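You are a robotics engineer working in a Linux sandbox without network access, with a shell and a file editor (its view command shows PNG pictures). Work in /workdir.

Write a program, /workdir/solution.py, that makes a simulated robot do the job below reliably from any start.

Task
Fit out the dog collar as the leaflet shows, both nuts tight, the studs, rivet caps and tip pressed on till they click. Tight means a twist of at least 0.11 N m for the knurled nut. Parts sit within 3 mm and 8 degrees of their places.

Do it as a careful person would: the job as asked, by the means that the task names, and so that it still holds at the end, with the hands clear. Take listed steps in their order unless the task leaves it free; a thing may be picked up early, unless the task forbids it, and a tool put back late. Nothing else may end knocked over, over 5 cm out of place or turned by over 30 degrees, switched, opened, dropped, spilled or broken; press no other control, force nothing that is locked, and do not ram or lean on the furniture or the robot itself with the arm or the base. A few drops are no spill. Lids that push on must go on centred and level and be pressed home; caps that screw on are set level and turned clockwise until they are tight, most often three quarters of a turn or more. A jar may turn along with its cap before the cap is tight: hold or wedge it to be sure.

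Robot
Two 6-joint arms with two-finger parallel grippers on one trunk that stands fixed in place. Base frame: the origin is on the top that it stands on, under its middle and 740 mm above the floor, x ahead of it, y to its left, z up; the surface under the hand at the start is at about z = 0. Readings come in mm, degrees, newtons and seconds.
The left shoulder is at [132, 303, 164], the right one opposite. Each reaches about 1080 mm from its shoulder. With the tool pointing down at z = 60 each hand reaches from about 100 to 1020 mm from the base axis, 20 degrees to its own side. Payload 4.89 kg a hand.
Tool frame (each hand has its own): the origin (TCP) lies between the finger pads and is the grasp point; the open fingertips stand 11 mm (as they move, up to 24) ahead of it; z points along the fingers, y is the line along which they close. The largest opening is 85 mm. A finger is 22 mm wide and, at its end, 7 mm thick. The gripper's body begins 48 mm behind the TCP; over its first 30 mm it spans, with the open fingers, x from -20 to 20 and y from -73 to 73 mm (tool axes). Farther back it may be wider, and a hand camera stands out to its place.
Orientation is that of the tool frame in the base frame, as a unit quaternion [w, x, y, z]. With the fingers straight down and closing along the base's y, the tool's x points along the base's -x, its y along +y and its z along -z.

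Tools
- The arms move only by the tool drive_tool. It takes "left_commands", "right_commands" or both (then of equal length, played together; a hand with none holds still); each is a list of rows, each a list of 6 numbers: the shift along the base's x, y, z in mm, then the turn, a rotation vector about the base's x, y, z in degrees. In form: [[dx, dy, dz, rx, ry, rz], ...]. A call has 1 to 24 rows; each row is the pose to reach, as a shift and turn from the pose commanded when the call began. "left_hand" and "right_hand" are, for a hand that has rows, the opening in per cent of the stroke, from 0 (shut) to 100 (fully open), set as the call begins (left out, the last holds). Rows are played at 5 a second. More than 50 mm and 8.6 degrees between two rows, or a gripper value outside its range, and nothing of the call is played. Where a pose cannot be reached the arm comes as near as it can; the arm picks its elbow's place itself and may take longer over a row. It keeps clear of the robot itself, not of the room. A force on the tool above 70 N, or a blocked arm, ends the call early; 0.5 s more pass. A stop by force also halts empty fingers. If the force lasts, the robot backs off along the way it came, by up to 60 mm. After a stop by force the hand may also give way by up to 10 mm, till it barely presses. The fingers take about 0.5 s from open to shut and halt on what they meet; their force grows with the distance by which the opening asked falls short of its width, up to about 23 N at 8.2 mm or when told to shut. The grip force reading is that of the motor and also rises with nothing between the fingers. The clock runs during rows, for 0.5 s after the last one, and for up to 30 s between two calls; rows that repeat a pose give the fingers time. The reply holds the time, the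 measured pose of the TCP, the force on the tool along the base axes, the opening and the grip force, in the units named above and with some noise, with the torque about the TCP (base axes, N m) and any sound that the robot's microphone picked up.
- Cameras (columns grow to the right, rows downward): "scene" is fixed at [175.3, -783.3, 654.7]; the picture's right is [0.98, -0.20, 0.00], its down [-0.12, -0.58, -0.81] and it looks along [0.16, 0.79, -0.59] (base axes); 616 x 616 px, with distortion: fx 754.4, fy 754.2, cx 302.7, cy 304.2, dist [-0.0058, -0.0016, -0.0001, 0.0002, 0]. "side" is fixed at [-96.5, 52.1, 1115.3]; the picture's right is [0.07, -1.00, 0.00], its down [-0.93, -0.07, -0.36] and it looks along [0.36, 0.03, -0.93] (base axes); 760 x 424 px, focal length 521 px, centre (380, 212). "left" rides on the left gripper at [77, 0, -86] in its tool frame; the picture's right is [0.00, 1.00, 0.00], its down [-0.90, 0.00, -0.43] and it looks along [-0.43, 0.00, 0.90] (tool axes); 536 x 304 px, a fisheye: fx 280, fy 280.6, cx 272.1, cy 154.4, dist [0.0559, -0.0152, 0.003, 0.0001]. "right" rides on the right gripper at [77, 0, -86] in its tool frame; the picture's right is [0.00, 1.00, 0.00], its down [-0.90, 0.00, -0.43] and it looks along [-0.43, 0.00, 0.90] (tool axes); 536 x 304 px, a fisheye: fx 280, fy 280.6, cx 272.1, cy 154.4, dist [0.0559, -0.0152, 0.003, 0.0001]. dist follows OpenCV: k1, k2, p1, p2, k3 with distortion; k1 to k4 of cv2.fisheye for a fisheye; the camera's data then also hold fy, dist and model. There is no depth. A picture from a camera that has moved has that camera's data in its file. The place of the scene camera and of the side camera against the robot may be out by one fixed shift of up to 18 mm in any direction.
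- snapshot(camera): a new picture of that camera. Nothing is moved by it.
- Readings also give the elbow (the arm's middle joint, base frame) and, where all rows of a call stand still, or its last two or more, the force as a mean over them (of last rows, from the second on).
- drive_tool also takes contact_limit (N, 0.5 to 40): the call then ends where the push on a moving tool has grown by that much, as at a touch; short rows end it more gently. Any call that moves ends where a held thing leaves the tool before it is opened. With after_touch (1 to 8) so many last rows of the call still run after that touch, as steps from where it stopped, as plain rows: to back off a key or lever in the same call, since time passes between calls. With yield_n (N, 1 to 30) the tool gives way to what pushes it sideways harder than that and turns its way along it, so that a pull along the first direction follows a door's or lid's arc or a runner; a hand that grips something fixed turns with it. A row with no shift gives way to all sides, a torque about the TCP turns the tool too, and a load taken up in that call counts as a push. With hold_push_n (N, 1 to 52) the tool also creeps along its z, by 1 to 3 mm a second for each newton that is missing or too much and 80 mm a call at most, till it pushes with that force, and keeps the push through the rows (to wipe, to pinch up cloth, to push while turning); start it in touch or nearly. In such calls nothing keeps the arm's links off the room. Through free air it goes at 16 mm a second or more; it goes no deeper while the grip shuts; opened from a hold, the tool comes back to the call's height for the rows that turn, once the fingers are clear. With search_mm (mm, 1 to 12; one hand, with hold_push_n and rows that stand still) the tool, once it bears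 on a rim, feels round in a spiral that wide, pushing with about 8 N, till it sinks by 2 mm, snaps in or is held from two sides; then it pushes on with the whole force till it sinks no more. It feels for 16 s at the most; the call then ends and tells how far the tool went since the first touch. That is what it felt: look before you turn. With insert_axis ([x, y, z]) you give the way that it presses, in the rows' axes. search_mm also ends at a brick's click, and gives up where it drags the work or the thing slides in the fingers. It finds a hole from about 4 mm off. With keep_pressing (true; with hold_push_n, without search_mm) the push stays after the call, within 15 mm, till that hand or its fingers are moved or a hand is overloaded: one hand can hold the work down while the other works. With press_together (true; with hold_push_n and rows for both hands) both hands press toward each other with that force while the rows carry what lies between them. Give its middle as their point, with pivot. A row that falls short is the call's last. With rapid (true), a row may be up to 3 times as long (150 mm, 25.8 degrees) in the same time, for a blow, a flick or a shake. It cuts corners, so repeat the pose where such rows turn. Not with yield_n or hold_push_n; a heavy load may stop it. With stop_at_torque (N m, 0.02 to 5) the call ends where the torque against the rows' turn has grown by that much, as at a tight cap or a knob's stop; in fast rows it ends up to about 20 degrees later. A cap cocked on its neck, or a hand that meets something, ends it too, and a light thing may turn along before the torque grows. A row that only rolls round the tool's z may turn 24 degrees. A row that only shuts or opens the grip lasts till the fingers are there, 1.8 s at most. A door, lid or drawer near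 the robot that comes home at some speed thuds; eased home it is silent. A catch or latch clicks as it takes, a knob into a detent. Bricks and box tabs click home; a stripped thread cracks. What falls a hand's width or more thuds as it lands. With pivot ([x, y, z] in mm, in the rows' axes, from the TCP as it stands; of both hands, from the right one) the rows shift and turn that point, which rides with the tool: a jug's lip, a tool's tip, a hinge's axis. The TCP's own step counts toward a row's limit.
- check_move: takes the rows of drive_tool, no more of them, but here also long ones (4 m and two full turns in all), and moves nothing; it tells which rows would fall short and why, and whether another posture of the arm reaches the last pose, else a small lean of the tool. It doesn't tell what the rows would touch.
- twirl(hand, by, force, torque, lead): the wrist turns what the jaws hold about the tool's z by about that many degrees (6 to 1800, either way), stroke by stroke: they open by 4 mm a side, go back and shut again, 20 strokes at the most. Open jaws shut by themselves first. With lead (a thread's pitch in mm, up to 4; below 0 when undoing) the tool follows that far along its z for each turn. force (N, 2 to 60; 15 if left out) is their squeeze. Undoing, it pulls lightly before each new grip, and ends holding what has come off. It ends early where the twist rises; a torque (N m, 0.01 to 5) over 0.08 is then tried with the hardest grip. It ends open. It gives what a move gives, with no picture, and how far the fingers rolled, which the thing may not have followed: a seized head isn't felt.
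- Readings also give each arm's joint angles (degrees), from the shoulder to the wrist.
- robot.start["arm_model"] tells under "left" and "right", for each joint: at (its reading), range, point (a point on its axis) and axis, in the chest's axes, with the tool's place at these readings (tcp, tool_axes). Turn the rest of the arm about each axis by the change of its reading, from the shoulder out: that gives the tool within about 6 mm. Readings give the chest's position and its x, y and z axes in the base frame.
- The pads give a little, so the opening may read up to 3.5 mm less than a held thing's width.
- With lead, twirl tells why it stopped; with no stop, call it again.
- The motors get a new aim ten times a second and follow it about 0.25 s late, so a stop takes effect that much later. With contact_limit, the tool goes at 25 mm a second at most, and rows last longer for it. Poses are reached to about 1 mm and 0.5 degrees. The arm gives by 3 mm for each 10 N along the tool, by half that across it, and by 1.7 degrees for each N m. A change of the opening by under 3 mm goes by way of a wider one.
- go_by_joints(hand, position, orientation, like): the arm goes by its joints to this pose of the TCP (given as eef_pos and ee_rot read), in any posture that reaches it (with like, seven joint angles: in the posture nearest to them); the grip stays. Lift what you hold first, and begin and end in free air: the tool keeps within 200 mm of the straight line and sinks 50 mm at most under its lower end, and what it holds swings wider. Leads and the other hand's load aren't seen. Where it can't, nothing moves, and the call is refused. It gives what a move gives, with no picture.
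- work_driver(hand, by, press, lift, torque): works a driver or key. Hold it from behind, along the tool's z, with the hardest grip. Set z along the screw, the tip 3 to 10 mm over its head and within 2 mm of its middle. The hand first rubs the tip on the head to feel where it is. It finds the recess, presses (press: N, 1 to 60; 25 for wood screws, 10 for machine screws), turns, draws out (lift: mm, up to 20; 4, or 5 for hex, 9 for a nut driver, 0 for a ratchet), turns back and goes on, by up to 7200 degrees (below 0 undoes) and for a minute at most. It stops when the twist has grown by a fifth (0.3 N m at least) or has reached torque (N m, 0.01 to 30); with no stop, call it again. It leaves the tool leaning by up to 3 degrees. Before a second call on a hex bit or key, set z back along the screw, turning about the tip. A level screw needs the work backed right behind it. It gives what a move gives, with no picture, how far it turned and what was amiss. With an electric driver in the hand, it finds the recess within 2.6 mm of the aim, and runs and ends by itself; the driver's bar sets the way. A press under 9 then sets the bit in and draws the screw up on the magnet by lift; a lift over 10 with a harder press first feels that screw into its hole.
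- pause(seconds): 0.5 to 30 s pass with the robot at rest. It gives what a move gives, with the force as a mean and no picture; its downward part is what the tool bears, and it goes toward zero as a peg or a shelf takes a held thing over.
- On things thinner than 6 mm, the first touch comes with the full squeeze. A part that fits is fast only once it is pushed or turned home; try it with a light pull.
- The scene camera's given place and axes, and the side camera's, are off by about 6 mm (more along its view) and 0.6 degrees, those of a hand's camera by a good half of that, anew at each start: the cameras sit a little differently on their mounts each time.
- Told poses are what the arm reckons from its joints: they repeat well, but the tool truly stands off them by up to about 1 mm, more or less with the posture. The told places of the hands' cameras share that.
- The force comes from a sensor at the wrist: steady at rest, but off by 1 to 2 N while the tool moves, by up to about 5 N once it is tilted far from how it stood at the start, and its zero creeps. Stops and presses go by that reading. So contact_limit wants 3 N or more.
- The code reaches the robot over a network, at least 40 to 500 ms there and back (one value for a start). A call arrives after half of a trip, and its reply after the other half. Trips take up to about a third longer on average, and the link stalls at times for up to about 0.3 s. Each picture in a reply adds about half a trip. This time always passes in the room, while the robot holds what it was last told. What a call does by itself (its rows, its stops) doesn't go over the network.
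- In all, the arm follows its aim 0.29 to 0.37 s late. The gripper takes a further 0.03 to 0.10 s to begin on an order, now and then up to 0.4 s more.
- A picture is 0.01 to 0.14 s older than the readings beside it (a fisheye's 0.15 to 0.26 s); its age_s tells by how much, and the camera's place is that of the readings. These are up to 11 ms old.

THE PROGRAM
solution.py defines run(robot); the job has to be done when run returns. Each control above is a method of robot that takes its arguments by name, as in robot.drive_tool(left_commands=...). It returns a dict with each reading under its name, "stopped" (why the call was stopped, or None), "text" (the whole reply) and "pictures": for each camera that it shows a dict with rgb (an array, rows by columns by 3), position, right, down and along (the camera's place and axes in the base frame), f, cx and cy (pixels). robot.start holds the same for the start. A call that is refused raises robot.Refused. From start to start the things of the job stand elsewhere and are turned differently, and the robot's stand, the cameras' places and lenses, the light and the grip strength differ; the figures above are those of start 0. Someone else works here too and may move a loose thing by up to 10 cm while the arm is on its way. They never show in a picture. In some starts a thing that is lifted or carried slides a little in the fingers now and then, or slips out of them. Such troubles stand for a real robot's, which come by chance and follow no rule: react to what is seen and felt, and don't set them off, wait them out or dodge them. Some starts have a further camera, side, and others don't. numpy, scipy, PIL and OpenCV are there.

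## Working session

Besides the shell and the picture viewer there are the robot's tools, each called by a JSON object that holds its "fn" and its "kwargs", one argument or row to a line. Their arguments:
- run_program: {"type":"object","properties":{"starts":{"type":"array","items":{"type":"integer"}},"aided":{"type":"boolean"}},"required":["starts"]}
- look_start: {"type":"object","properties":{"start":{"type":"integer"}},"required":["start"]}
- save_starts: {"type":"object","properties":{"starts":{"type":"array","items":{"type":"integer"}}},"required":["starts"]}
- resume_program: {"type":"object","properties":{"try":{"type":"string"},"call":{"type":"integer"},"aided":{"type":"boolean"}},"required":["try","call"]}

Start 0 reads:
clock: 0.0
left_eef_pos: [502.1, 534.6, 347.2]
left_ee_rot: [0.0, 0.002, 1.0, 0.0]
left_force: [0.0, 0.0, 0.0]
left_moment: [0.0, 0.0, 0.0]
left_width: 85.2
left_grasp_force: 0.1
left_joint angles: [-31.6, -7.5, 0.0, 96.9, 89.4, 90.0, -31.8]
left_elbow: [17.1, 385.0, 585.1]
right_eef_pos: [474.5, 8.0, 285.5]
right_ee_rot: [0.0, 0.0, 1.0, 0.0]
right_force: [0.0, 0.0, 0.0]
right_moment: [0.0, 0.0, 0.0]
right_width: 85.2
right_grasp_force: 0.1
right_joint angles: [32.9, 12.5, 0.0, 85.0, 97.5, 90.0, 32.9]
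right_elbow: [133.0, -364.0, 579.0]
chest position: [0.0, 0.1, 164.0]
chest axes: [[1.0, -0.0002, 0.0], [0.0002, 1.0, 0.0], [0.0, 0.0, 1.0]]
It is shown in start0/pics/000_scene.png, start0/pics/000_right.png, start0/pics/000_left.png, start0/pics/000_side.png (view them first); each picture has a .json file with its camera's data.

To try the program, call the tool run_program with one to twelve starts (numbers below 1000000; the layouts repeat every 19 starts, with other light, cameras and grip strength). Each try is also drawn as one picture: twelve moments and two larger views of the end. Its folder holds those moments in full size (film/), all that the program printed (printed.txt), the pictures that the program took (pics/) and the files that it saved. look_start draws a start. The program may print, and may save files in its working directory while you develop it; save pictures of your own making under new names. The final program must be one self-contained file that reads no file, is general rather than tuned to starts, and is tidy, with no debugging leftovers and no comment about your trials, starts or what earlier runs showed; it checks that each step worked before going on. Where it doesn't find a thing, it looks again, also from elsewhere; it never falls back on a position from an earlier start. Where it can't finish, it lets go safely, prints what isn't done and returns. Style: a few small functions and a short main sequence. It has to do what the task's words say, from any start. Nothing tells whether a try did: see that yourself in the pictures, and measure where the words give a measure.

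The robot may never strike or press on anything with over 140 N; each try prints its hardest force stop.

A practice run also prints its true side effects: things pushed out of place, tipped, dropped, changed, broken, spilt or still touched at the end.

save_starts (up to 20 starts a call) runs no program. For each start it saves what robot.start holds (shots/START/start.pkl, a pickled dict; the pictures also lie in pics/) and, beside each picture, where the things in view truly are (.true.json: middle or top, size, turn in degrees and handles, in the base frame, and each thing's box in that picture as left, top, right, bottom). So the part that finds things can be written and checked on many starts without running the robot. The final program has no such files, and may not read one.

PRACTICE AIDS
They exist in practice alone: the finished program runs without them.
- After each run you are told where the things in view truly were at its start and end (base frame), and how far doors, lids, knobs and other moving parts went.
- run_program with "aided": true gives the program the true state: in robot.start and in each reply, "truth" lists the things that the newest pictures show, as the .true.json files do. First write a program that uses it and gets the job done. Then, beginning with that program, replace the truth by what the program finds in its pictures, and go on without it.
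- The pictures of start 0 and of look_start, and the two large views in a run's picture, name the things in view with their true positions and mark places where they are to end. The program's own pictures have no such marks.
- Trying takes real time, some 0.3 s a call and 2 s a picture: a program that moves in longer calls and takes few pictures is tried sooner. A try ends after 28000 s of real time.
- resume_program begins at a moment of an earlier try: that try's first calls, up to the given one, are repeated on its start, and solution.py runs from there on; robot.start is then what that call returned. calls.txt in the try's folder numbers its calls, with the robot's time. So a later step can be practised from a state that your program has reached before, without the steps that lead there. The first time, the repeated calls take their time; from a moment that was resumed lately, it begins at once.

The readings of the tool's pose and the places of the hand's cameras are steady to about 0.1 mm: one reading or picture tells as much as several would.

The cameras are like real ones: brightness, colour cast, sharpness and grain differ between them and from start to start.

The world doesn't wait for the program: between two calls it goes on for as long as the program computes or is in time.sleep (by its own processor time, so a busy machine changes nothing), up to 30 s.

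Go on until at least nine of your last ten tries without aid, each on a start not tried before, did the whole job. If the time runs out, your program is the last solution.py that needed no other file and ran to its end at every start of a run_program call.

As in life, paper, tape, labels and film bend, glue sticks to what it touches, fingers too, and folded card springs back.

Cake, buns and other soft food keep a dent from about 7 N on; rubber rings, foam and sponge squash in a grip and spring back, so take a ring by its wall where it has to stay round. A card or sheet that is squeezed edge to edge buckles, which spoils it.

```bash
cd /workdir; ls -laR . | head -50; for f in start0/pics/*.json; do echo $f; cat $f; echo; done; nproc; free -g; python3 -V
```

```text
.:
total 16
drwxr-xr-x  4 agent agent 4096 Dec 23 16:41 .
drwxr-xr-x 22 root  root  4096 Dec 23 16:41 ..
drwxr-xr-x  2 agent agent 4096 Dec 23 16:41 pics
drwxr-xr-x  3 agent agent 4096 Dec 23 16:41 start0

./pics:
total 8
drwxr-xr-x 2 agent agent 4096 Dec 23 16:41 .
drwxr-xr-x 4 agent agent 4096 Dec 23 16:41 ..

./start0:
total 12
drwxr-xr-x 3 agent agent 4096 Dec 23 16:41 .
drwxr-xr-x 4 agent agent 4096 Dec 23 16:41 ..
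drwxr-xr-x 2 agent agent 4096 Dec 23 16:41 pics

./start0/pics:
total 1424
drwxr-xr-x 2 agent agent   4096 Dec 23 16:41 .
drwxr-xr-x 3 agent agent   4096 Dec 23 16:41 ..
-rw-r--r-- 1 agent agent    266 Jan  1  1970 000_left.json
-rw-r--r-- 1 agent agent 210793 Jan  1  1970 000_left.png
-rw-r--r-- 1 agent agent    264 Jan  1  1970 000_right.json
-rw-r--r-- 1 agent agent 226779 Jan  1  1970 000_right.png
-rw-r--r-- 1 agent agent    274 Jan  1  1970 000_scene.json
-rw-r--r-- 1 agent agent 480537 Jan  1  1970 000_scene.png
-rw-r--r-- 1 agent agent    194 Jan  1  1970 000_side.json
-rw-r--r-- 1 agent agent 507550 Jan  1  1970 000_side.png
start0/pics/000_left.json
{"position": [425.7, 535.5, 432.4], "right": [0.0034, 1.0, 0.0009], "down": [0.9023, -0.0034, 0.431], "along": [0.431, -0.0008, -0.9023], "f": 280.0, "cx": 272.1, "cy": 154.4, "fy": 280.6, "dist": [0.0559, -0.0152, 0.003, 0.0001], "model": "fisheye", "age_s": 0.232}
start0/pics/000_right.json
{"position": [398.1, 8.3, 371.0], "right": [0.0004, 1.0, 0.001], "down": [0.9026, -0.0008, 0.4306], "along": [0.4306, 0.0007, -0.9026], "f": 280.0, "cx": 272.1, "cy": 154.4, "fy": 280.6, "dist": [0.0559, -0.0152, 0.003, 0.0001], "model": "fisheye", "age_s": 0.183}
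start0/pics/000_scene.json
{"position": [175.3, -783.3, 654.7], "right": [0.979, -0.2038, 0.0], "down": [-0.1206, -0.5794, -0.806], "along": [0.1643, 0.7891, -0.5919], "f": 754.4, "cx": 302.7, "cy": 304.2, "fy": 754.2, "dist": [-0.0058, -0.0016, -0.0001, 0.0002, 0], "model": "radial", "age_s": 0.098}
start0/pics/000_side.json
{"position": [-96.5, 52.1, 1115.3], "right": [0.0741, -0.9973, 0.0], "down": [-0.9295, -0.069, -0.3622], "along": [0.3612, 0.0268, -0.9321], "f": 521.0, "cx": 380.0, "cy": 212.0, "age_s": 0.087}
2
               total        used        free      shared  buff/cache   available
Mem:               3           0           3           0           0           3
Swap:              0           0           0
Python 3.13.15
```

View /workdir/start0/pics/000_scene.png

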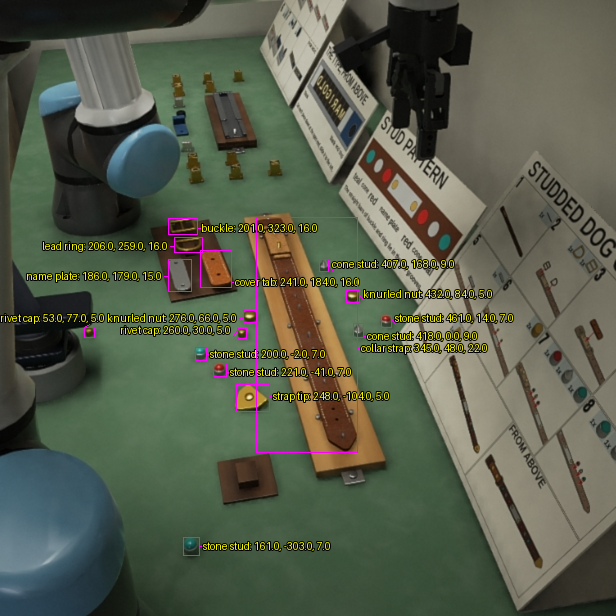

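View /workdir/start0/pics/000_right.png

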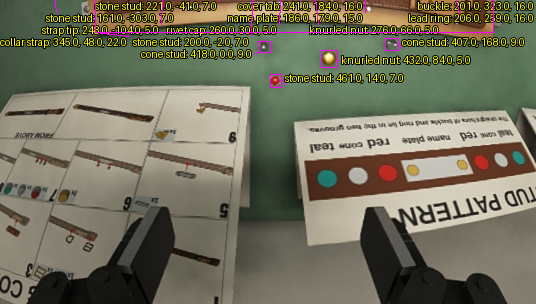

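View /workdir/start0/pics/000_left.png

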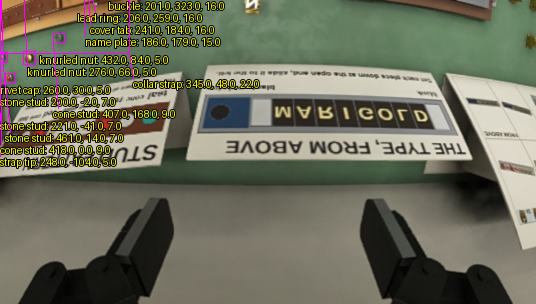

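View /workdir/start0/pics/000_side.png

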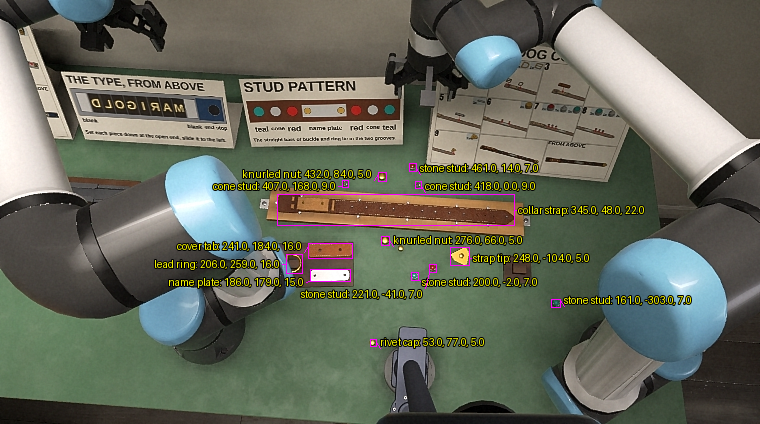

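{"fn": "save_starts", "kwargs": {
  "starts": [0,1,2,3,4,5,6,7,8,9,10,11,12,13,14,15,16,17,18]
}}

```text
shots/0: start.pkl, pics/000_scene.true.json, pics/000_right.true.json, pics/000_left.true.json, pics/000_side.true.json
shots/1: start.pkl, pics/000_scene.true.json, pics/000_right.true.json, pics/000_left.true.json, pics/000_side.true.json
shots/2: start.pkl, pics/000_scene.true.json, pics/000_right.true.json, pics/000_left.true.json, pics/000_side.true.json
shots/3: start.pkl, pics/000_scene.true.json, pics/000_right.true.json, pics/000_left.true.json, pics/000_side.true.json
shots/4: start.pkl, pics/000_scene.true.json, pics/000_right.true.json, pics/000_left.true.json, pics/000_side.true.json
shots/5: start.pkl, pics/000_scene.true.json, pics/000_right.true.json, pics/000_left.true.json, pics/000_side.true.json
shots/6: start.pkl, pics/000_scene.true.json, pics/000_right.true.json, pics/000_left.true.json, pics/000_side.true.json
shots/7: start.pkl, pics/000_scene.true.json, pics/000_right.true.json, pics/000_left.true.json, pics/000_side.true.json
shots/8: start.pkl, pics/000_scene.true.json, pics/000_right.true.json, pics/000_left.true.json, pics/000_side.true.json
shots/9: start.pkl, pics/000_scene.true.json, pics/000_right.true.json, pics/000_left.true.json, pics/000_side.true.json
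shots/10: start.pkl, pics/000_scene.true.json, pics/000_right.true.json, pics/000_left.true.json, pics/000_side.true.json
shots/11: start.pkl, pics/000_scene.true.json, pics/000_right.true.json, pics/000_left.true.json, pics/000_side.true.json
shots/12: start.pkl, pics/000_scene.true.json, pics/000_right.true.json, pics/000_left.true.json, pics/000_side.true.json
shots/13: start.pkl, pics/000_scene.true.json, pics/000_right.true.json, pics/000_left.true.json, pics/000_side.true.json
shots/14: start.pkl, pics/000_scene.true.json, pics/000_right.true.json, pics/000_left.true.json, pics/000_side.true.json
shots/15: start.pkl, pics/000_scene.true.json, pics/000_right.true.json, pics/000_left.true.json, pics/000_side.true.json
shots/16: start.pkl, pics/000_scene.true.json, pics/000_right.true.json, pics/000_left.true.json, pics/000_side.true.json
shots/17: start.pkl, pics/000_scene.true.json, pics/000_right.true.json, pics/000_left.true.json, pics/000_side.true.json
shots/18: start.pkl, pics/000_scene.true.json, pics/000_right.true.json, pics/000_left.true.json, pics/000_side.true.json
```

```bash
cd /workdir; ls -R shots/0 shots/1; cat shots/0/pics/000_scene.true.json; echo; python3 -c "
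import pickle
d=pickle.load(open('shots/0/start.pkl','rb'))
for k,v in d.items():
    if k=='pictures':
        for c,p in v.items(): print(c,{a:(b if a!='rgb' else b.shape) for a,b in p.items()})
    else: print(k,v)
"; pip list 2>/dev/null
```

```text
shots/0:
pics
start.pkl

shots/0/pics:
000_left.json
000_left.png
000_left.true.json
000_right.json
000_right.png
000_right.true.json
000_scene.json
000_scene.png
000_scene.true.json
000_side.json
000_side.png
000_side.true.json

shots/1:
pics
start.pkl

shots/1/pics:
000_left.json
000_left.png
000_left.true.json
000_right.json
000_right.png
000_right.true.json
000_scene.json
000_scene.png
000_scene.true.json
000_side.json
000_side.png
000_side.true.json
{"time_s": 0.0, "things": [{"name": "buckle", "centre": [201.0, 323.0, 16.0], "size": [39.0, 44.0, 5.0], "yaw": -85.0, "tilt": 0, "foot_top_z": [13.0, 18.0], "box": [168, 218, 197, 234]}, {"name": "lead ring", "centre": [206.0, 259.0, 16.0], "size": [35.0, 44.0, 5.0], "yaw": -85.0, "tilt": 0, "foot_top_z": [13.0, 18.0], "box": [174, 237, 202, 252]}, {"name": "cover tab", "centre": [241.0, 184.0, 16.0], "size": [96.0, 31.0, 5.0], "yaw": -85.0, "tilt": 0, "foot_top_z": [13.0, 18.0], "box": [200, 250, 231, 287]}, {"name": "name plate", "centre": [186.0, 179.0, 15.0], "size": [84.0, 24.0, 3.0], "yaw": -85.0, "tilt": 0, "foot_top_z": [13.0, 16.0], "box": [168, 259, 191, 291]}, {"name": "knurled nut", "centre": [276.0, 66.0, 5.0], "size": [18.0, 18.0, 10.0], "yaw": 92.0, "tilt": 0, "foot_top_z": [0.0, 11.0], "box": [243, 310, 257, 322]}, {"name": "rivet cap", "centre": [260.0, 30.0, 5.0], "size": [12.0, 12.0, 10.0], "yaw": 140.0, "tilt": 0, "foot_top_z": [0.0, 10.0], "box": [237, 328, 246, 338]}, {"name": "knurled nut", "centre": [432.0, 84.0, 5.0], "size": [18.0, 18.0, 10.0],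 "yaw": 30.0, "tilt": 0, "foot_top_z": [0.0, 11.0], "box": [346, 290, 359, 302]}, {"name": "rivet cap", "centre": [53.0, 77.0, 5.0], "size": [12.0, 12.0, 10.0], "yaw": -59.0, "tilt": 0, "foot_top_z": [0.0, 10.0], "box": [84, 327, 94, 337]}, {"name": "stone stud", "centre": [200.0, -2.0, 7.0], "size": [15.0, 15.0, 13.0], "yaw": 117.0, "tilt": 0, "foot_top_z": [0.0, 13.0], "box": [195, 347, 206, 360]}, {"name": "cone stud", "centre": [407.0, 168.0, 9.0], "size": [14.0, 14.0, 18.0], "yaw": -3.0, "tilt": 0, "foot_top_z": [0.0, 18.0], "box": [319, 259, 328, 271]}, {"name": "stone stud", "centre": [221.0, -41.0, 7.0], "size": [15.0, 15.0, 13.0], "yaw": 162.0, "tilt": 0, "foot_top_z": [0.0, 13.0], "box": [213, 363, 226, 376]}, {"name": "stone stud", "centre": [461.0, 14.0, 7.0], "size": [15.0, 15.0, 13.0], "yaw": 129.0, "tilt": 0, "foot_top_z": [0.0, 13.0], "box": [381, 315, 391, 327]}, {"name": "cone stud", "centre": [418.0, 0.0, 9.0], "size": [14.0, 14.0, 18.0], "yaw": 152.0, "tilt": 0, "foot_top_z": [0.0, 18.0], "box": [353, 323, 363, 337]}, {"name": "stone stud", "centre": [161.0, -303.0, 7.0], "size": [15.0, 15.0, 13.0], "yaw": -46.0, "tilt": 0, "foot_top_z": [0.0, 13.0], "box": [183, 537, 199, 555]}, {"name": "strap tip", "centre": [248.0, -104.0, 5.0], "size": [35.0, 38.0, 12.0], "yaw": -149.0, "tilt": 11, "foot_top_z": [-4.0, 14.0], "box": [236, 384, 269, 411]}, {"name": "collar strap", "centre": [345.0, 48.0, 22.0], "size": [532.0, 44.0, 21.0], "yaw": -90.0, "tilt": 0, "foot_top_z": [12.0, 33.0], "box": [256, 217, 357, 452]}]}
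stopped None
text clock: 0.0
left_eef_pos: [502.1, 534.6, 347.2]
left_ee_rot: [0.0, 0.002, 1.0, 0.0]
left_force: [0.0, 0.0, 0.0]
left_moment: [0.0, 0.0, 0.0]
left_width: 85.2
left_grasp_force: 0.1
left_joint angles: [-31.6, -7.5, 0.0, 96.9, 89.4, 90.0, -31.8]
left_elbow: [17.1, 385.0, 585.1]
right_eef_pos: [474.5, 8.0, 285.5]
right_ee_rot: [0.0, 0.0, 1.0, 0.0]
right_force: [0.0, 0.0, 0.0]
right_moment: [0.0, 0.0, 0.0]
right_width: 85.2
right_grasp_force: 0.1
right_joint angles: [32.9, 12.5, 0.0, 85.0, 97.5, 90.0, 32.9]
right_elbow: [133.0, -364.0, 579.0]
chest position: [0.0, 0.1, 164.0]
chest axes: [[1.0, -0.0002, 0.0], [0.0002, 1.0, 0.0], [0.0, 0.0, 1.0]]
clock 0.0
left_eef_pos [502.1, 534.6, 347.2]
left_ee_rot [0.0, 0.002, 1.0, 0.0]
left_force [0.0, 0.0, 0.0]
left_moment [0.0, 0.0, 0.0]
left_width 85.2
left_grasp_force 0.1
left_joint angles [-31.6, -7.5, 0.0, 96.9, 89.4, 90.0, -31.8]
left_elbow [17.1, 385.0, 585.1]
right_eef_pos [474.5, 8.0, 285.5]
right_ee_rot [0.0, 0.0, 1.0, 0.0]
right_force [0.0, 0.0, 0.0]
right_moment [0.0, 0.0, 0.0]
right_width 85.2
right_grasp_force 0.1
right_joint angles [32.9, 12.5, 0.0, 85.0, 97.5, 90.0, 32.9]
right_elbow [133.0, -364.0, 579.0]
chest position [0.0, 0.1, 164.0]
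chest axes [[1.0, -0.0002, 0.0], [0.0002, 1.0, 0.0], [0.0, 0.0, 1.0]]
scene {'position': array([ 175.3, -783.3,  654.7]), 'right': array([ 0.979 , -0.2038,  0.    ]), 'down': array([-0.1206, -0.5794, -0.806 ]), 'along': array([ 0.1643,  0.7891, -0.5919]), 'f': 754.4, 'cx': 302.7, 'cy': 304.2, 'fy': 754.2, 'dist': array([-0.0058, -0.0016, -0.0001,  0.0002,  0.    ]), 'model': 'radial', 'age_s': 0.098, 'rgb': (616, 616, 3)}
right {'position': array([398.1,   8.3, 371. ]), 'right': array([4.e-04, 1.e+00, 1.e-03]), 'down': array([ 9.026e-01, -8.000e-04,  4.306e-01]), 'along': array([ 4.306e-01,  7.000e-04, -9.026e-01]), 'f': 280.0, 'cx': 272.1, 'cy': 154.4, 'fy': 280.6, 'dist': array([ 0.0559, -0.0152,  0.003 ,  0.0001]), 'model': 'fisheye', 'age_s': 0.183, 'rgb': (304, 536, 3)}
left {'position': array([425.7, 535.5, 432.4]), 'right': array([3.4e-03, 1.0e+00, 9.0e-04]), 'down': array([ 0.9023, -0.0034,  0.431 ]), 'along': array([ 4.310e-01, -8.000e-04, -9.023e-01]), 'f': 280.0, 'cx': 272.1, 'cy': 154.4, 'fy': 280.6, 'dist': array([ 0.0559, -0.0152,  0.003 ,  0.0001]), 'model': 'fisheye', 'age_s': 0.232, 'rgb': (304, 536, 3)}
side {'position': array([ -96.5,   52.1, 1115.3]), 'right': array([ 0.0741, -0.9973,  0.    ]), 'down': array([-0.9295, -0.069 , -0.3622]), 'along': array([ 0.3612,  0.0268, -0.9321]), 'f': 521.0, 'cx': 380.0, 'cy': 212.0, 'age_s': 0.087, 'rgb': (424, 760, 3)}
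arm_model {'left': {'at': [-31.64, -7.47, 0.0, 96.91, 89.43, 90.02, -31.79], 'range': [[-170.0, 170.0], [-95.0, 112.0], [0.0, 0.0], [2.0, 164.0], [-66.0, 273.0], [-170.0, 170.0], [-175.0, 175.0]], 'point': [[60.0, 420.0, 0.0], [132.4, 302.5, 0.0], [132.4, 302.5, 0.0], [16.6, 385.0, 421.4], [350.3, 590.7, 425.3], [417.0, 482.5, 425.3], [502.1, 535.0, 325.3]], 'axis': [[0.0, 0.0, -1.0], [-0.5245, 0.8514, 0.0], [0.0, 0.0, 0.0], [-0.5245, 0.8514, 0.0], [0.5245, -0.8514, 0.0], [0.8514, 0.5245, -0.0002], [0.0003, -0.0002, 1.0]], 'slides': [False, False, False, False, False, False, False], 'tcp': [502.0, 535.0, 183.2], 'tool_axes': [[-1.0, 0.0026, 0.0003], [0.0026, 1.0, 0.0002], [-0.0003, 0.0002, -1.0]]}, 'right': {'at': [32.92, 12.52, 0.0, 84.99, 97.49, 89.98, 32.89], 'range': [[-170.0, 170.0], [-95.0, 112.0], [0.0, 0.0], [2.0, 164.0], [-66.0, 273.0], [-170.0, 170.0], [-175.0, 175.0]], 'point': [[60.0, -420.0, 0.0], [-15.0, -304.2, 0.0], [-15.0, -304.2, 0.0], [133.5, -364.1, 414.9], [459.8, -152.9, 363.7], [390.7, -46.3, 363.7], [474.6, 8.1, 263.7]], 'axis': [[0.0, 0.0, 1.0], [-0.5435, 0.8394, 0.0], [0.0, 0.0, 0.0], [-0.5435, 0.8394, 0.0], [0.5435, -0.8394, 0.0], [-0.8394, -0.5435, 0.0003], [-0.0004, 0.0002, -1.0]], 'slides': [False, False, False, False, False, False, False], 'tcp': [474.6, 8.1, 121.7], 'tool_axes': [[-1.0, -0.0005, 0.0004], [-0.0005, 1.0, 0.0002], [-0.0004, 0.0002, -1.0]]}}
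```

```bash
cd /workdir; mkdir -p v; python3 -c "
from PIL import Image
im=Image.open('shots/0/pics/000_scene.png'); print(im.size)
im.resize((1232,1232),Image.LANCZOS).save('v/a.png')
im=Image.open('shots/0/pics/000_side.png'); im.resize((1520,848),Image.LANCZOS).save('v/b.png')
im=Image.open('shots/0/pics/000_right.png'); im.rotate(180).resize((1608,912),Image.LANCZOS).save('v/c.png')
"; python3 -c "
import cv2,scipy,numpy,PIL;print(cv2.__version__,scipy.__version__,numpy.__version__,PIL.__version__)"; python3 -c "import matplotlib"; python3 -c "import sklearn"; python3 -c "import torch"; which gcc g++ cc
```

```text
(616, 616)
4.12.0 1.16.1 2.3.5 12.3.0Traceback (most recent call last):
  File "<string>", line 1, in <module>
    import matplotlib
ModuleNotFoundError: No module named 'matplotlib'
Traceback (most recent call last):
  File "<string>", line 1, in <module>
    import sklearn
ModuleNotFoundError: No module named 'sklearn'
Traceback (most recent call last):
  File "<string>", line 1, in <module>
    import torch
ModuleNotFoundError: No module named 'torch'
which: no gcc in (/usr/local/sbin:/usr/local/bin:/usr/sbin:/usr/bin:/sbin:/bin)
which: no g++ in (/usr/local/sbin:/usr/local/bin:/usr/sbin:/usr/bin:/sbin:/bin)
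which: no cc in (/usr/local/sbin:/usr/local/bin:/usr/sbin:/usr/bin:/sbin:/bin)
```

View /workdir/v/a.png

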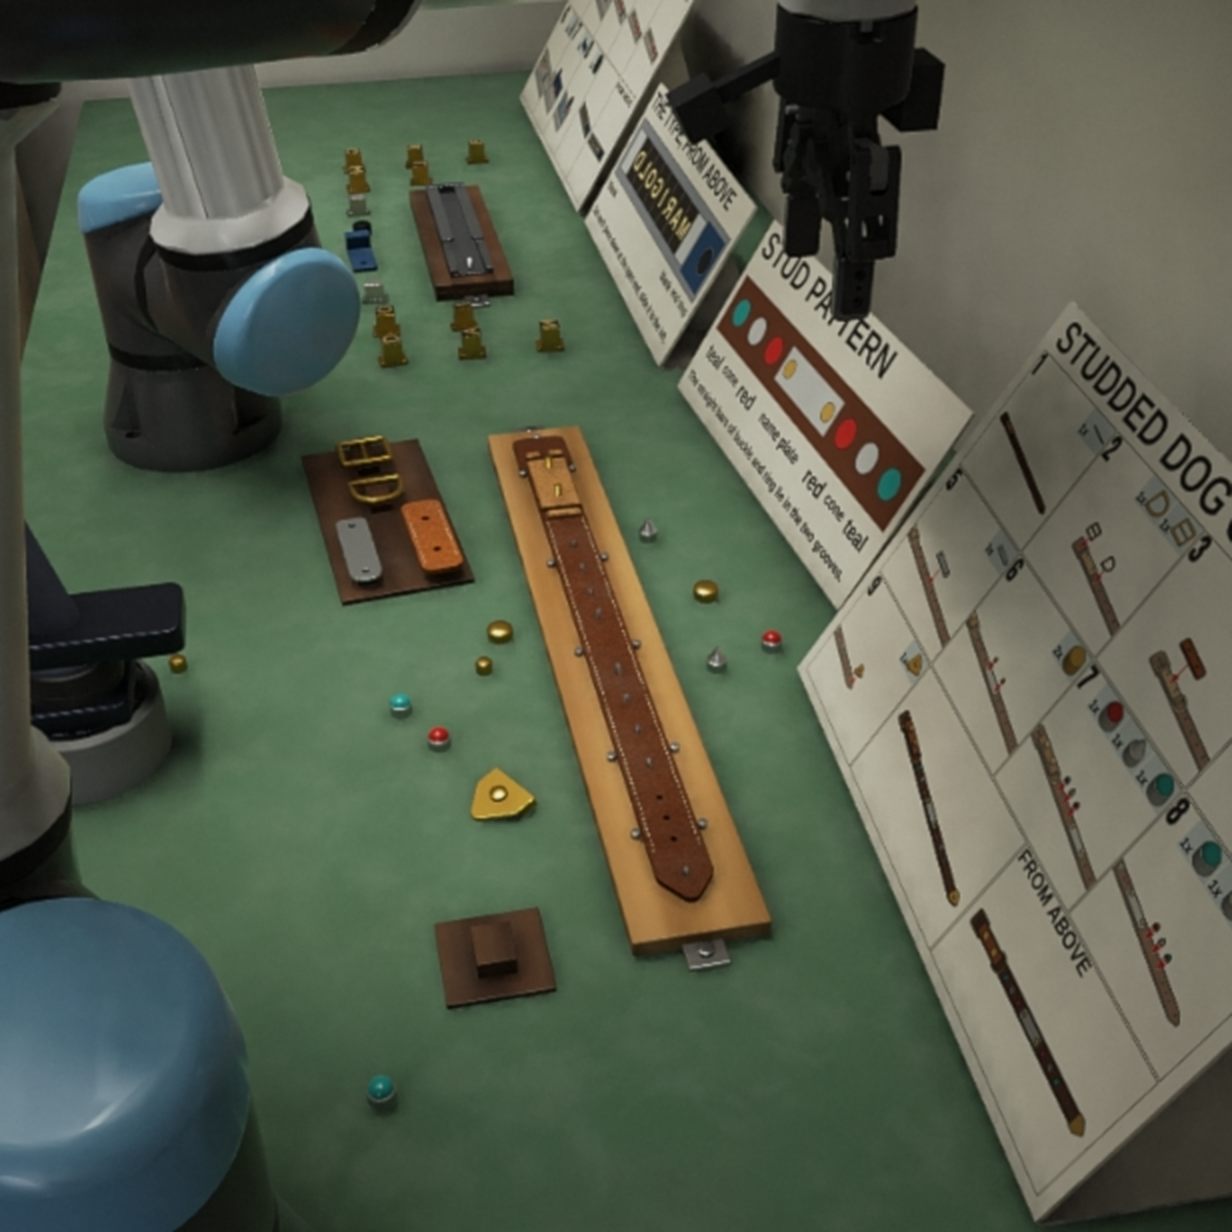

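View /workdir/v/b.png

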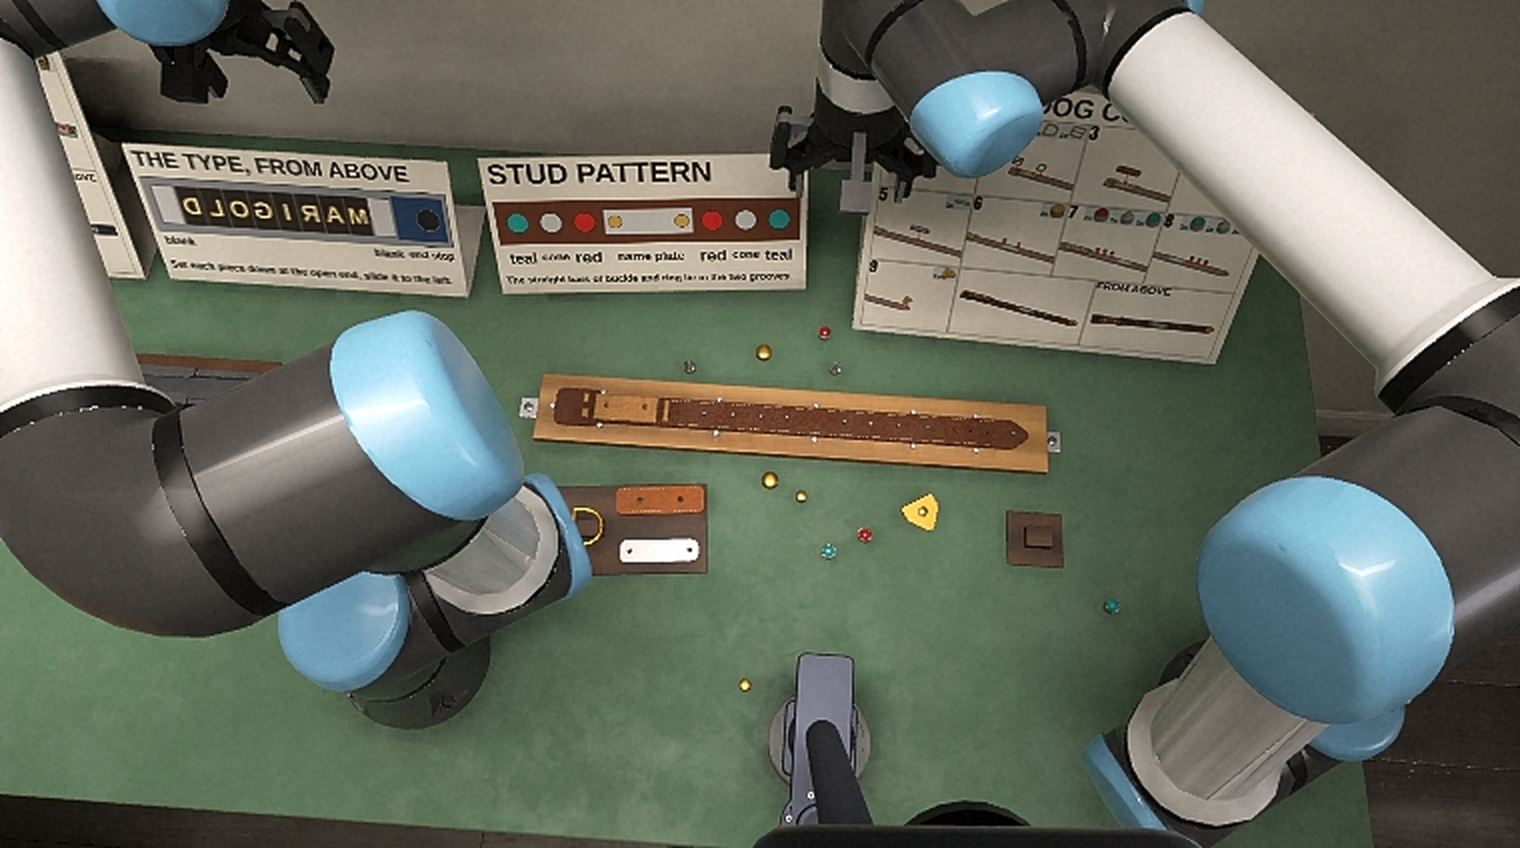

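View /workdir/v/c.png

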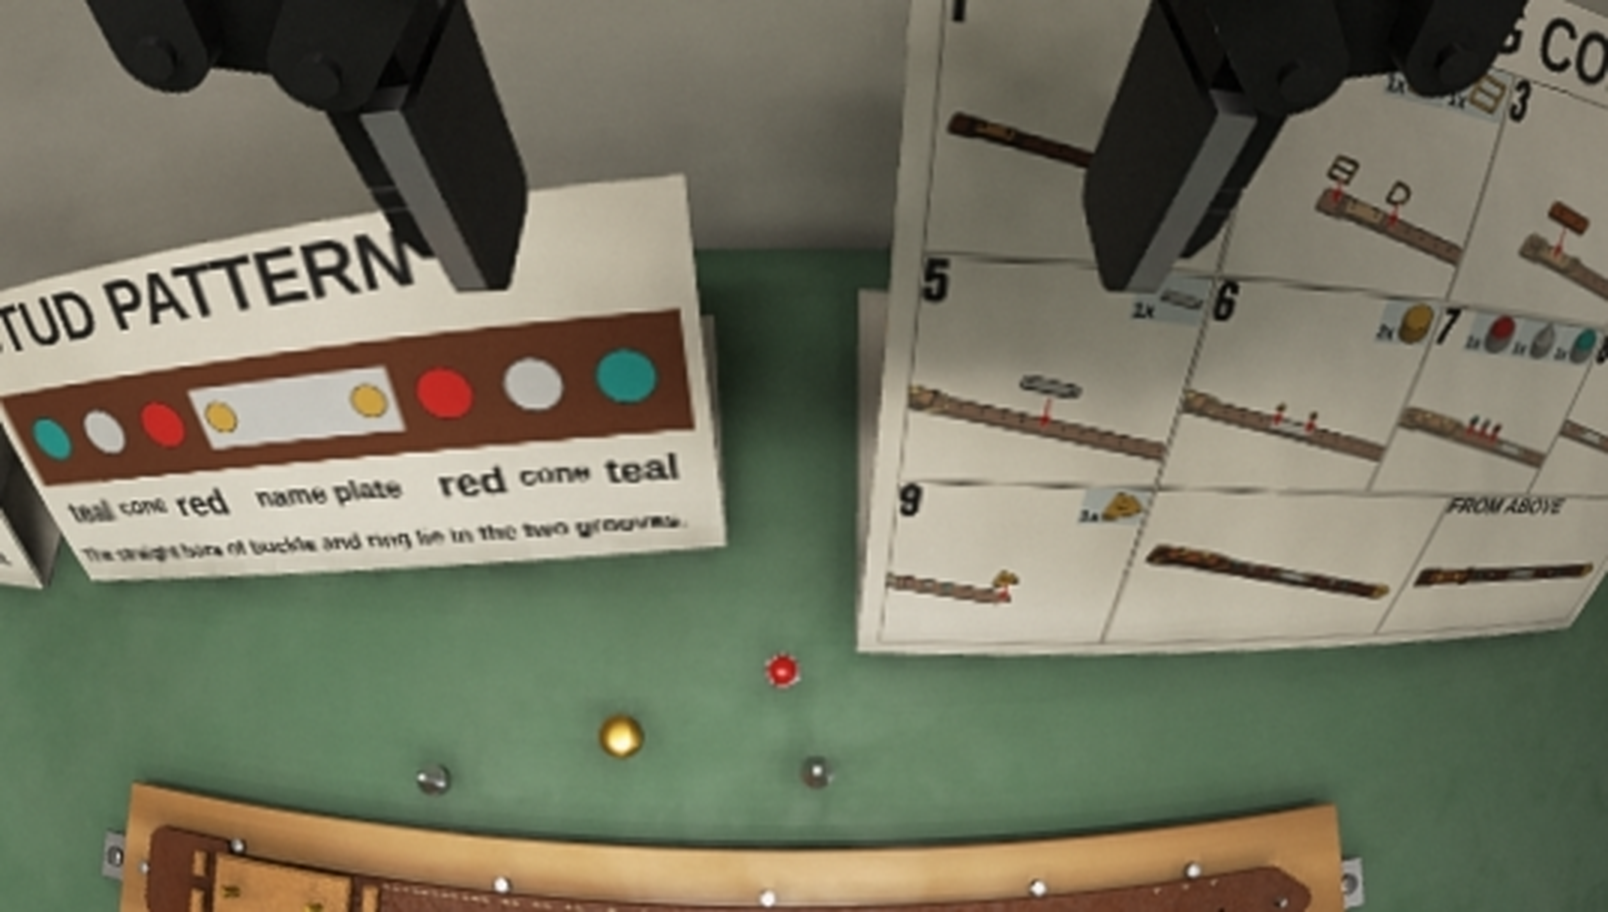

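```bash
cd /workdir; python3 -c "
from PIL import Image, ImageDraw
import os
for k,rng in enumerate([range(0,6),range(6,12),range(12,19)]):
    W=Image.new('RGB',(760*2,424*4 if k==2 else 424*3))
    for i,s in enumerate(rng):
        im=Image.open(f'shots/{s}/pics/000_side.png'); ImageDraw.Draw(im).text((5,5),str(s),fill='yellow')
        W.paste(im,((i%2)*760,(i//2)*424))
    W.save(f'v/side{k}.png')
"
python3 - <<'E'
import json,pickle
for s in range(19):
    T={}
    for c in ['scene','side','left','right']:
        for t in json.load(open(f'/workdir/shots/{s}/pics/000_{c}.true.json'))['things']:
            T[(t['name'],tuple(t['centre']))]=t
    d=pickle.load(open(f'/workdir/shots/{s}/start.pkl','rb'))
    print('---',s,len(T),d['left_eef_pos'],d['right_eef_pos'],d['pictures']['scene']['position'],d['pictures']['side']['position'], d['chest position'])
    print('; '.join(f"{t['name'].split()[0][:5]} {[int(x) for x in t['centre']]} {int(t['yaw'])}"+(f" T{t['tilt']}" if t['tilt'] else '') for t in sorted(T.values(),key=lambda t:t['name'])))
E
```

```text
--- 0 16 [502.1, 534.6, 347.2] [474.5, 8.0, 285.5] [ 175.3 -783.3  654.7] [ -96.5   52.1 1115.3] [0.0, 0.1, 164.0]
buckl [201, 323, 16] -85; colla [345, 48, 22] -90; cone [407, 168, 9] -3; cone [418, 0, 9] 152; cover [241, 184, 16] -85; knurl [276, 66, 5] 92; knurl [432, 84, 5] 30; lead [206, 259, 16] -85; name [186, 179, 15] -85; rivet [260, 30, 5] 140; rivet [53, 77, 5] -59; stone [200, -2, 7] 117; stone [221, -41, 7] 162; stone [461, 14, 7] 129; stone [161, -303, 7] -46; strap [248, -104, 5] -149 T11
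--- 1 16 [571.8, 336.8, 286.0] [582.5, -199.5, 323.7] [292.8 547.  908.8] [ -62.1   10.  1064.6] [-0.0, 0.1, 164.1]
buckl [178, 252, 16] -83; cone [183, -62, 9] 38; cone [152, -292, 9] -23; cover [222, 114, 16] -83; knurl [409, 20, 5] -71; knurl [280, 38, 5] -177; lead [185, 188, 16] -83; leafl [533, -274, 133] -89; name [167, 107, 15] -83; rivet [467, 152, 5] 19; rivet [434, 192, 5] 159; stone [277, -6, 7] 71; stone [227, -139, 7] -173; stone [467, 19, 7] 36; stone [397, -81, 7] 162; strap [262, -320, 5] 1 T11
--- 2 16 [682.4, 360.5, 282.1] [600.3, -307.0, 339.4] [-74.7 -15.3 835. ] [579.1 495.7 966.1] [0.0, -0.2, 163.9]
buckl [280, 205, 16] -105; cone [255, -124, 9] 169; cone [253, -55, 9] -44; cover [269, 61, 16] -105; knurl [516, 44, 5] 174; knurl [311, -66, 5] 137; lead [263, 143, 16] -105; leafl [567, -381, 133] -89; name [215, 75, 15] -105; rivet [495, -77, 5] 171; rivet [317, -139, 5] -93; stone [497, -10, 7] 116; stone [296, -430, 7] -58; stone [220, -31, 7] 95; stone [171, -360, 7] 15; strap [323, -37, 5] -149 T11
--- 3 16 [624.0, 409.2, 334.1] [553.4, -93.2, 291.0] [-89.4   4.2 820.4] [ 245.8 -964.6  401.4] [0.0, 0.1, 163.9]
buckl [275, 302, 16] -90; cone [340, -336, 9] 19; cone [184, 64, 9] -71; cover [303, 160, 16] -90; knurl [472, 63, 5] -121; knurl [310, 52, 5] -92; lead [275, 238, 16] -90; leafl [581, -283, 133] -83; name [247, 160, 15] -90; rivet [112, -34, 5] -141; rivet [169, 354, 5] -133; stone [273, -139, 7] 95; stone [487, -2, 7] -14; stone [449, -25, 7] -78; stone [219, 74, 7] -28; strap [174, -238, 5] 64 T11
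--- 4 16 [650.2, 249.2, 283.0] [607.4, -296.1, 255.3] [  441.4 -1152.    381.5] [ -67.7  -49.3 1126.3] [-0.1, 0.0, 163.7]
buckl [260, 152, 16] -89; cone [137, -148, 9] 71; cone [140, -202, 9] 3; cover [291, 11, 16] -89; knurl [440, 215, 5] -37; knurl [482, 176, 5] -59; lead [261, 88, 16] -89; leafl [615, -460, 133] -90; name [235, 10, 15] -89; rivet [464, 14, 5] 30; rivet [231, -286, 5] 69; stone [486, -177, 7] -104; stone [195, -432, 7] -45; stone [232, -216, 7] 66; stone [226, -173, 7] -115; strap [279, -134, 5] 96 T11
--- 5 16 [422.8, 564.5, 326.7] [473.7, 30.5, 260.4] [-103.5   29.3  815.3] [ 304.6 -936.2  381.7] [-0.0, -0.2, 164.1]
buckl [186, 289, 16] -90; cone [35, 99, 9] 36; cone [361, 26, 9] -122; cover [215, 147, 16] -90; knurl [105, 259, 5] -8; knurl [164, -65, 5] -146; lead [187, 225, 16] -90; name [159, 147, 15] -90; patte [506, 193, 76] -88; rivet [214, -50, 5] -87; rivet [26, -94, 5] -34; stone [99, 221, 7] 52; stone [385, 131, 7] -50; stone [108, 34, 7] 95; stone [59, 279, 7] -106; strap [76, -66, 5] -143 T11
--- 6 16 [474.7, -21.8, 278.1] [204.4, -784.0, 266.5] [-92.7 -26.2 821.5] [190.2 586.  436.3] [-0.1, 0.0, 164.1]
buckl [257, 20, 16] -89; cone [282, -330, 9] 172; cone [274, -214, 9] -66; cover [287, -122, 16] -89; knurl [460, 109, 5] -166; knurl [370, 152, 5] 8; lead [258, -45, 16] -89; name [231, -123, 15] -89; patte [646, -139, 76] -93; rivet [183, -415, 5] -176; rivet [342, -71, 5] 4; stone [232, -275, 7] 63; stone [295, -602, 7] -37; stone [217, -344, 7] -23; stone [264, -456, 7] 148; strap [171, -514, 5] -41 T11
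--- 7 16 [539.1, 155.8, 329.4] [685.9, -344.7, 245.0] [ 72.1 626.1 386.8] [-36.3 227.8 879.9] [0.1, 0.1, 164.1]
buckl [265, 78, 16] -110; cone [531, -196, 9] 32; cone [451, -170, 9] -73; cover [242, -64, 16] -110; knurl [506, -18, 5] -65; knurl [369, 181, 5] 67; lead [243, 18, 16] -110; leafl [596, -462, 133] -89; name [190, -45, 15] -110; rivet [484, 102, 5] -63; rivet [191, -207, 5] 48; stone [481, -113, 7] 89; stone [296, -169, 7] 83; stone [188, -453, 7] -155; stone [495, -177, 7] 58; strap [270, -223, 5] -156 T11
--- 8 16 [360.5, 527.9, 251.5] [386.3, 39.3, 345.8] [-87.6  22.7 824.5] [ 192.  -899.2  363.8] [-0.1, 0.0, 163.9]
buckl [183, 302, 16] -90; cone [405, 181, 9] -179; cone [116, -90, 9] 59; cover [210, 160, 16] -90; knurl [220, 367, 5] -38; knurl [393, 292, 5] -156; lead [183, 238, 16] -90; lette [340, 510, 13] -94; name [154, 161, 15] -90; rivet [365, 103, 5] 110; rivet [49, 220, 5] -55; stone [397, -10, 7] 165; stone [124, 61, 7] 85; stone [80, 104, 7] 78; stone [172, -159, 7] -164; strap [416, 11, 5] 36 T11
--- 9 16 [622.3, 482.6, 336.4] [466.9, -87.4, 352.3] [ 290.4 -735.   841.4] [ -24.5    3.6 1130.8] [0.1, -0.0, 164.1]
buckl [270, 286, 16] -89; cone [414, -324, 9] 119; cone [174, -70, 9] -113; cover [299, 145, 16] -89; knurl [155, 218, 5] 90; knurl [473, 276, 5] 19; lead [271, 222, 16] -89; name [243, 144, 15] -89; patte [594, 620, 76] -90; rivet [343, 45, 5] 30; rivet [349, 186, 5] 154; stone [228, 2, 7] -122; stone [197, -273, 7] 15; stone [523, 132, 7] -69; stone [527, 45, 7] 26; strap [144, -226, 5] 162 T11
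--- 10 16 [549.3, 113.0, 282.9] [622.8, -398.3, 320.0] [ 475.  -853.6  607.9] [  29.3  -85.8 1021.1] [-0.0, -0.0, 164.1]
buckl [244, 197, 16] -77; cone [302, -151, 9] -7; cone [257, -254, 9] 59; cover [303, 65, 16] -77; knurl [446, 282, 5] -27; knurl [471, -62, 5] 64; lead [258, 135, 16] -77; leafl [602, -353, 133] -95; name [248, 53, 15] -77; rivet [509, -55, 5] 30; rivet [301, -197, 5] -62; stone [333, -93, 7] -73; stone [126, -162, 7] -140; stone [142, 97, 7] -41; stone [161, -96, 7] 159; strap [274, -51, 5] 138 T11
--- 11 16 [577.3, 371.3, 276.3] [551.4, -102.0, 319.1] [ 460.6 -851.4  631.6] [  -85.8 -1176.4   688.4] [-0.1, 0.0, 164.0]
buckl [244, 258, 16] -87; cone [276, -151, 9] -103; cone [278, -89, 9] -140; cover [279, 118, 16] -87; knurl [501, 173, 5] -89; knurl [336, 77, 5] -116; lead [247, 194, 16] -87; name [223, 115, 15] -87; patte [594, 570, 76] -90; rivet [467, -131, 5] -153; rivet [297, -23, 5] -107; stone [242, -83, 7] 30; stone [100, -167, 7] -11; stone [207, -233, 7] -143; stone [190, -336, 7] -62; strap [256, -197, 5] 87 T11
--- 12 16 [528.4, 188.5, 328.1] [562.3, -224.5, 250.9] [  456.3 -1116.7   938.3] [-119.2  -14.9 1053.1] [-0.1, -0.1, 164.0]
buckl [171, 179, 16] -67; cone [162, -198, 9] 8; cone [363, -323, 9] 176; cover [252, 60, 16] -67; knurl [251, 296, 5] 92; knurl [492, 181, 5] 79; lead [196, 120, 16] -67; leafl [618, -333, 133] -87; name [200, 38, 15] -67; rivet [478, -44, 5] 105; rivet [286, -74, 5] -39; stone [324, 2, 7] 169; stone [271, -116, 7] -154; stone [467, -264, 7] 131; stone [478, 16, 7] -6; strap [174, -74, 5] -175 T11
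--- 13 16 [414.2, 533.5, 264.0] [474.9, 2.8, 261.8] [ 338.1 -711.2  722.4] [ -40.5  -96.  1110.3] [0.1, 0.1, 163.9]
buckl [161, 285, 16] -95; cone [403, 36, 9] 9; cone [59, 147, 9] -114; cover [176, 141, 16] -95; knurl [353, 84, 5] 143; knurl [382, 202, 5] -7; lead [155, 221, 16] -95; name [120, 147, 15] -95; patte [494, 620, 76] -90; rivet [392, 293, 5] -87; rivet [227, 408, 5] -75; stone [83, -19, 7] 144; stone [183, -84, 7] -31; stone [403, 112, 7] -126; stone [166, 29, 7] 41; strap [190, -24, 5] -20 T11
--- 14 16 [595.2, 256.2, 327.8] [524.0, -200.8, 255.1] [-95.1 -15.5 817.5] [497.5 691.3 653.5] [-0.1, -0.0, 164.0]
buckl [205, 144, 16] -121; cone [274, -107, 9] -66; cone [421, -45, 9] -159; cover [154, 8, 16] -121; knurl [405, 115, 5] -149; knurl [448, 97, 5] -129; lead [171, 89, 16] -121; leafl [535, -313, 133] -95; name [107, 37, 15] -121; rivet [210, -123, 5] 151; rivet [128, -196, 5] 100; stone [410, 5, 7] 159; stone [198, -89, 7] -26; stone [13, -117, 7] -119; stone [249, -162, 7] -77; strap [329, -388, 5] 48 T11
--- 15 16 [570.6, 177.6, 296.9] [558.0, -251.7, 306.2] [164.7 658.1 464. ] [   77.2 -1050.3   474.7] [-0.0, -0.1, 164.0]
buckl [277, 79, 16] -89; cone [244, -226, 9] 2; cone [156, -46, 9] -78; cover [307, -62, 16] -89; knurl [407, 201, 5] 83; knurl [254, 190, 5] 119; lead [278, 15, 16] -89; leafl [582, -478, 133] -90; name [251, -63, 15] -89; rivet [196, 62, 5] -123; rivet [136, -147, 5] 140; stone [298, -360, 7] 156; stone [222, -273, 7] -119; stone [177, -403, 7] -95; stone [293, -215, 7] -87; strap [111, -301, 5] -106 T11
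--- 16 16 [665.1, 241.3, 251.9] [523.2, -202.0, 280.7] [506.2 403.2 923.6] [  22.9 -900.9  515.6] [0.0, 0.1, 163.9]
buckl [270, 222, 16] -90; cone [521, 80, 9] 67; cone [253, -257, 9] 55; cover [298, 80, 16] -90; knurl [480, 6, 5] -31; knurl [492, -124, 5] 74; lead [270, 158, 16] -90; leafl [623, -309, 133] -92; name [242, 80, 15] -90; rivet [114, 66, 5] -3; rivet [474, 80, 5] 35; stone [480, -196, 7] 125; stone [177, -106, 7] 161; stone [237, -86, 7] 47; stone [134, -127, 7] 136; strap [322, -388, 5] 73 T11
--- 17 16 [456.8, 325.9, 348.1] [547.1, -124.1, 299.8] [  421.5 -1032.8   376.2] [-105.2   24.2 1079.2] [-0.0, 0.1, 164.0]
buckl [275, 202, 16] -90; cone [152, 86, 9] -153; cone [221, -206, 9] -42; cover [303, 60, 16] -90; knurl [506, 239, 5] 171; knurl [472, 184, 5] -136; lead [275, 138, 16] -90; name [247, 60, 15] -90; patte [610, 62, 76] -86; rivet [463, 46, 5] 88; rivet [273, -173, 5] -168; stone [481, 112, 7] 105; stone [297, -263, 7] -57; stone [134, -57, 7] -48; stone [307, -37, 7] -134; strap [296, -88, 5] -16 T11
--- 18 16 [493.5, 527.1, 285.3] [474.3, -16.6, 259.8] [-94.    1.4 816.9] [ 508.6 -801.6  322.7] [0.1, -0.2, 164.0]
buckl [185, 363, 16] -97; cone [223, -327, 9] -80; cone [198, -100, 9] 54; cover [197, 219, 16] -97; knurl [80, 234, 5] 26; knurl [147, 132, 5] 22; lead [178, 299, 16] -97; leafl [518, -184, 133] -90; name [141, 225, 15] -97; rivet [191, 58, 5] -169; rivet [73, 135, 5] 49; stone [414, 118, 7] -10; stone [219, 10, 7] 155; stone [257, -283, 7] -56; stone [112, -183, 7] 101; strap [164, 16, 5] 93 T11
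```

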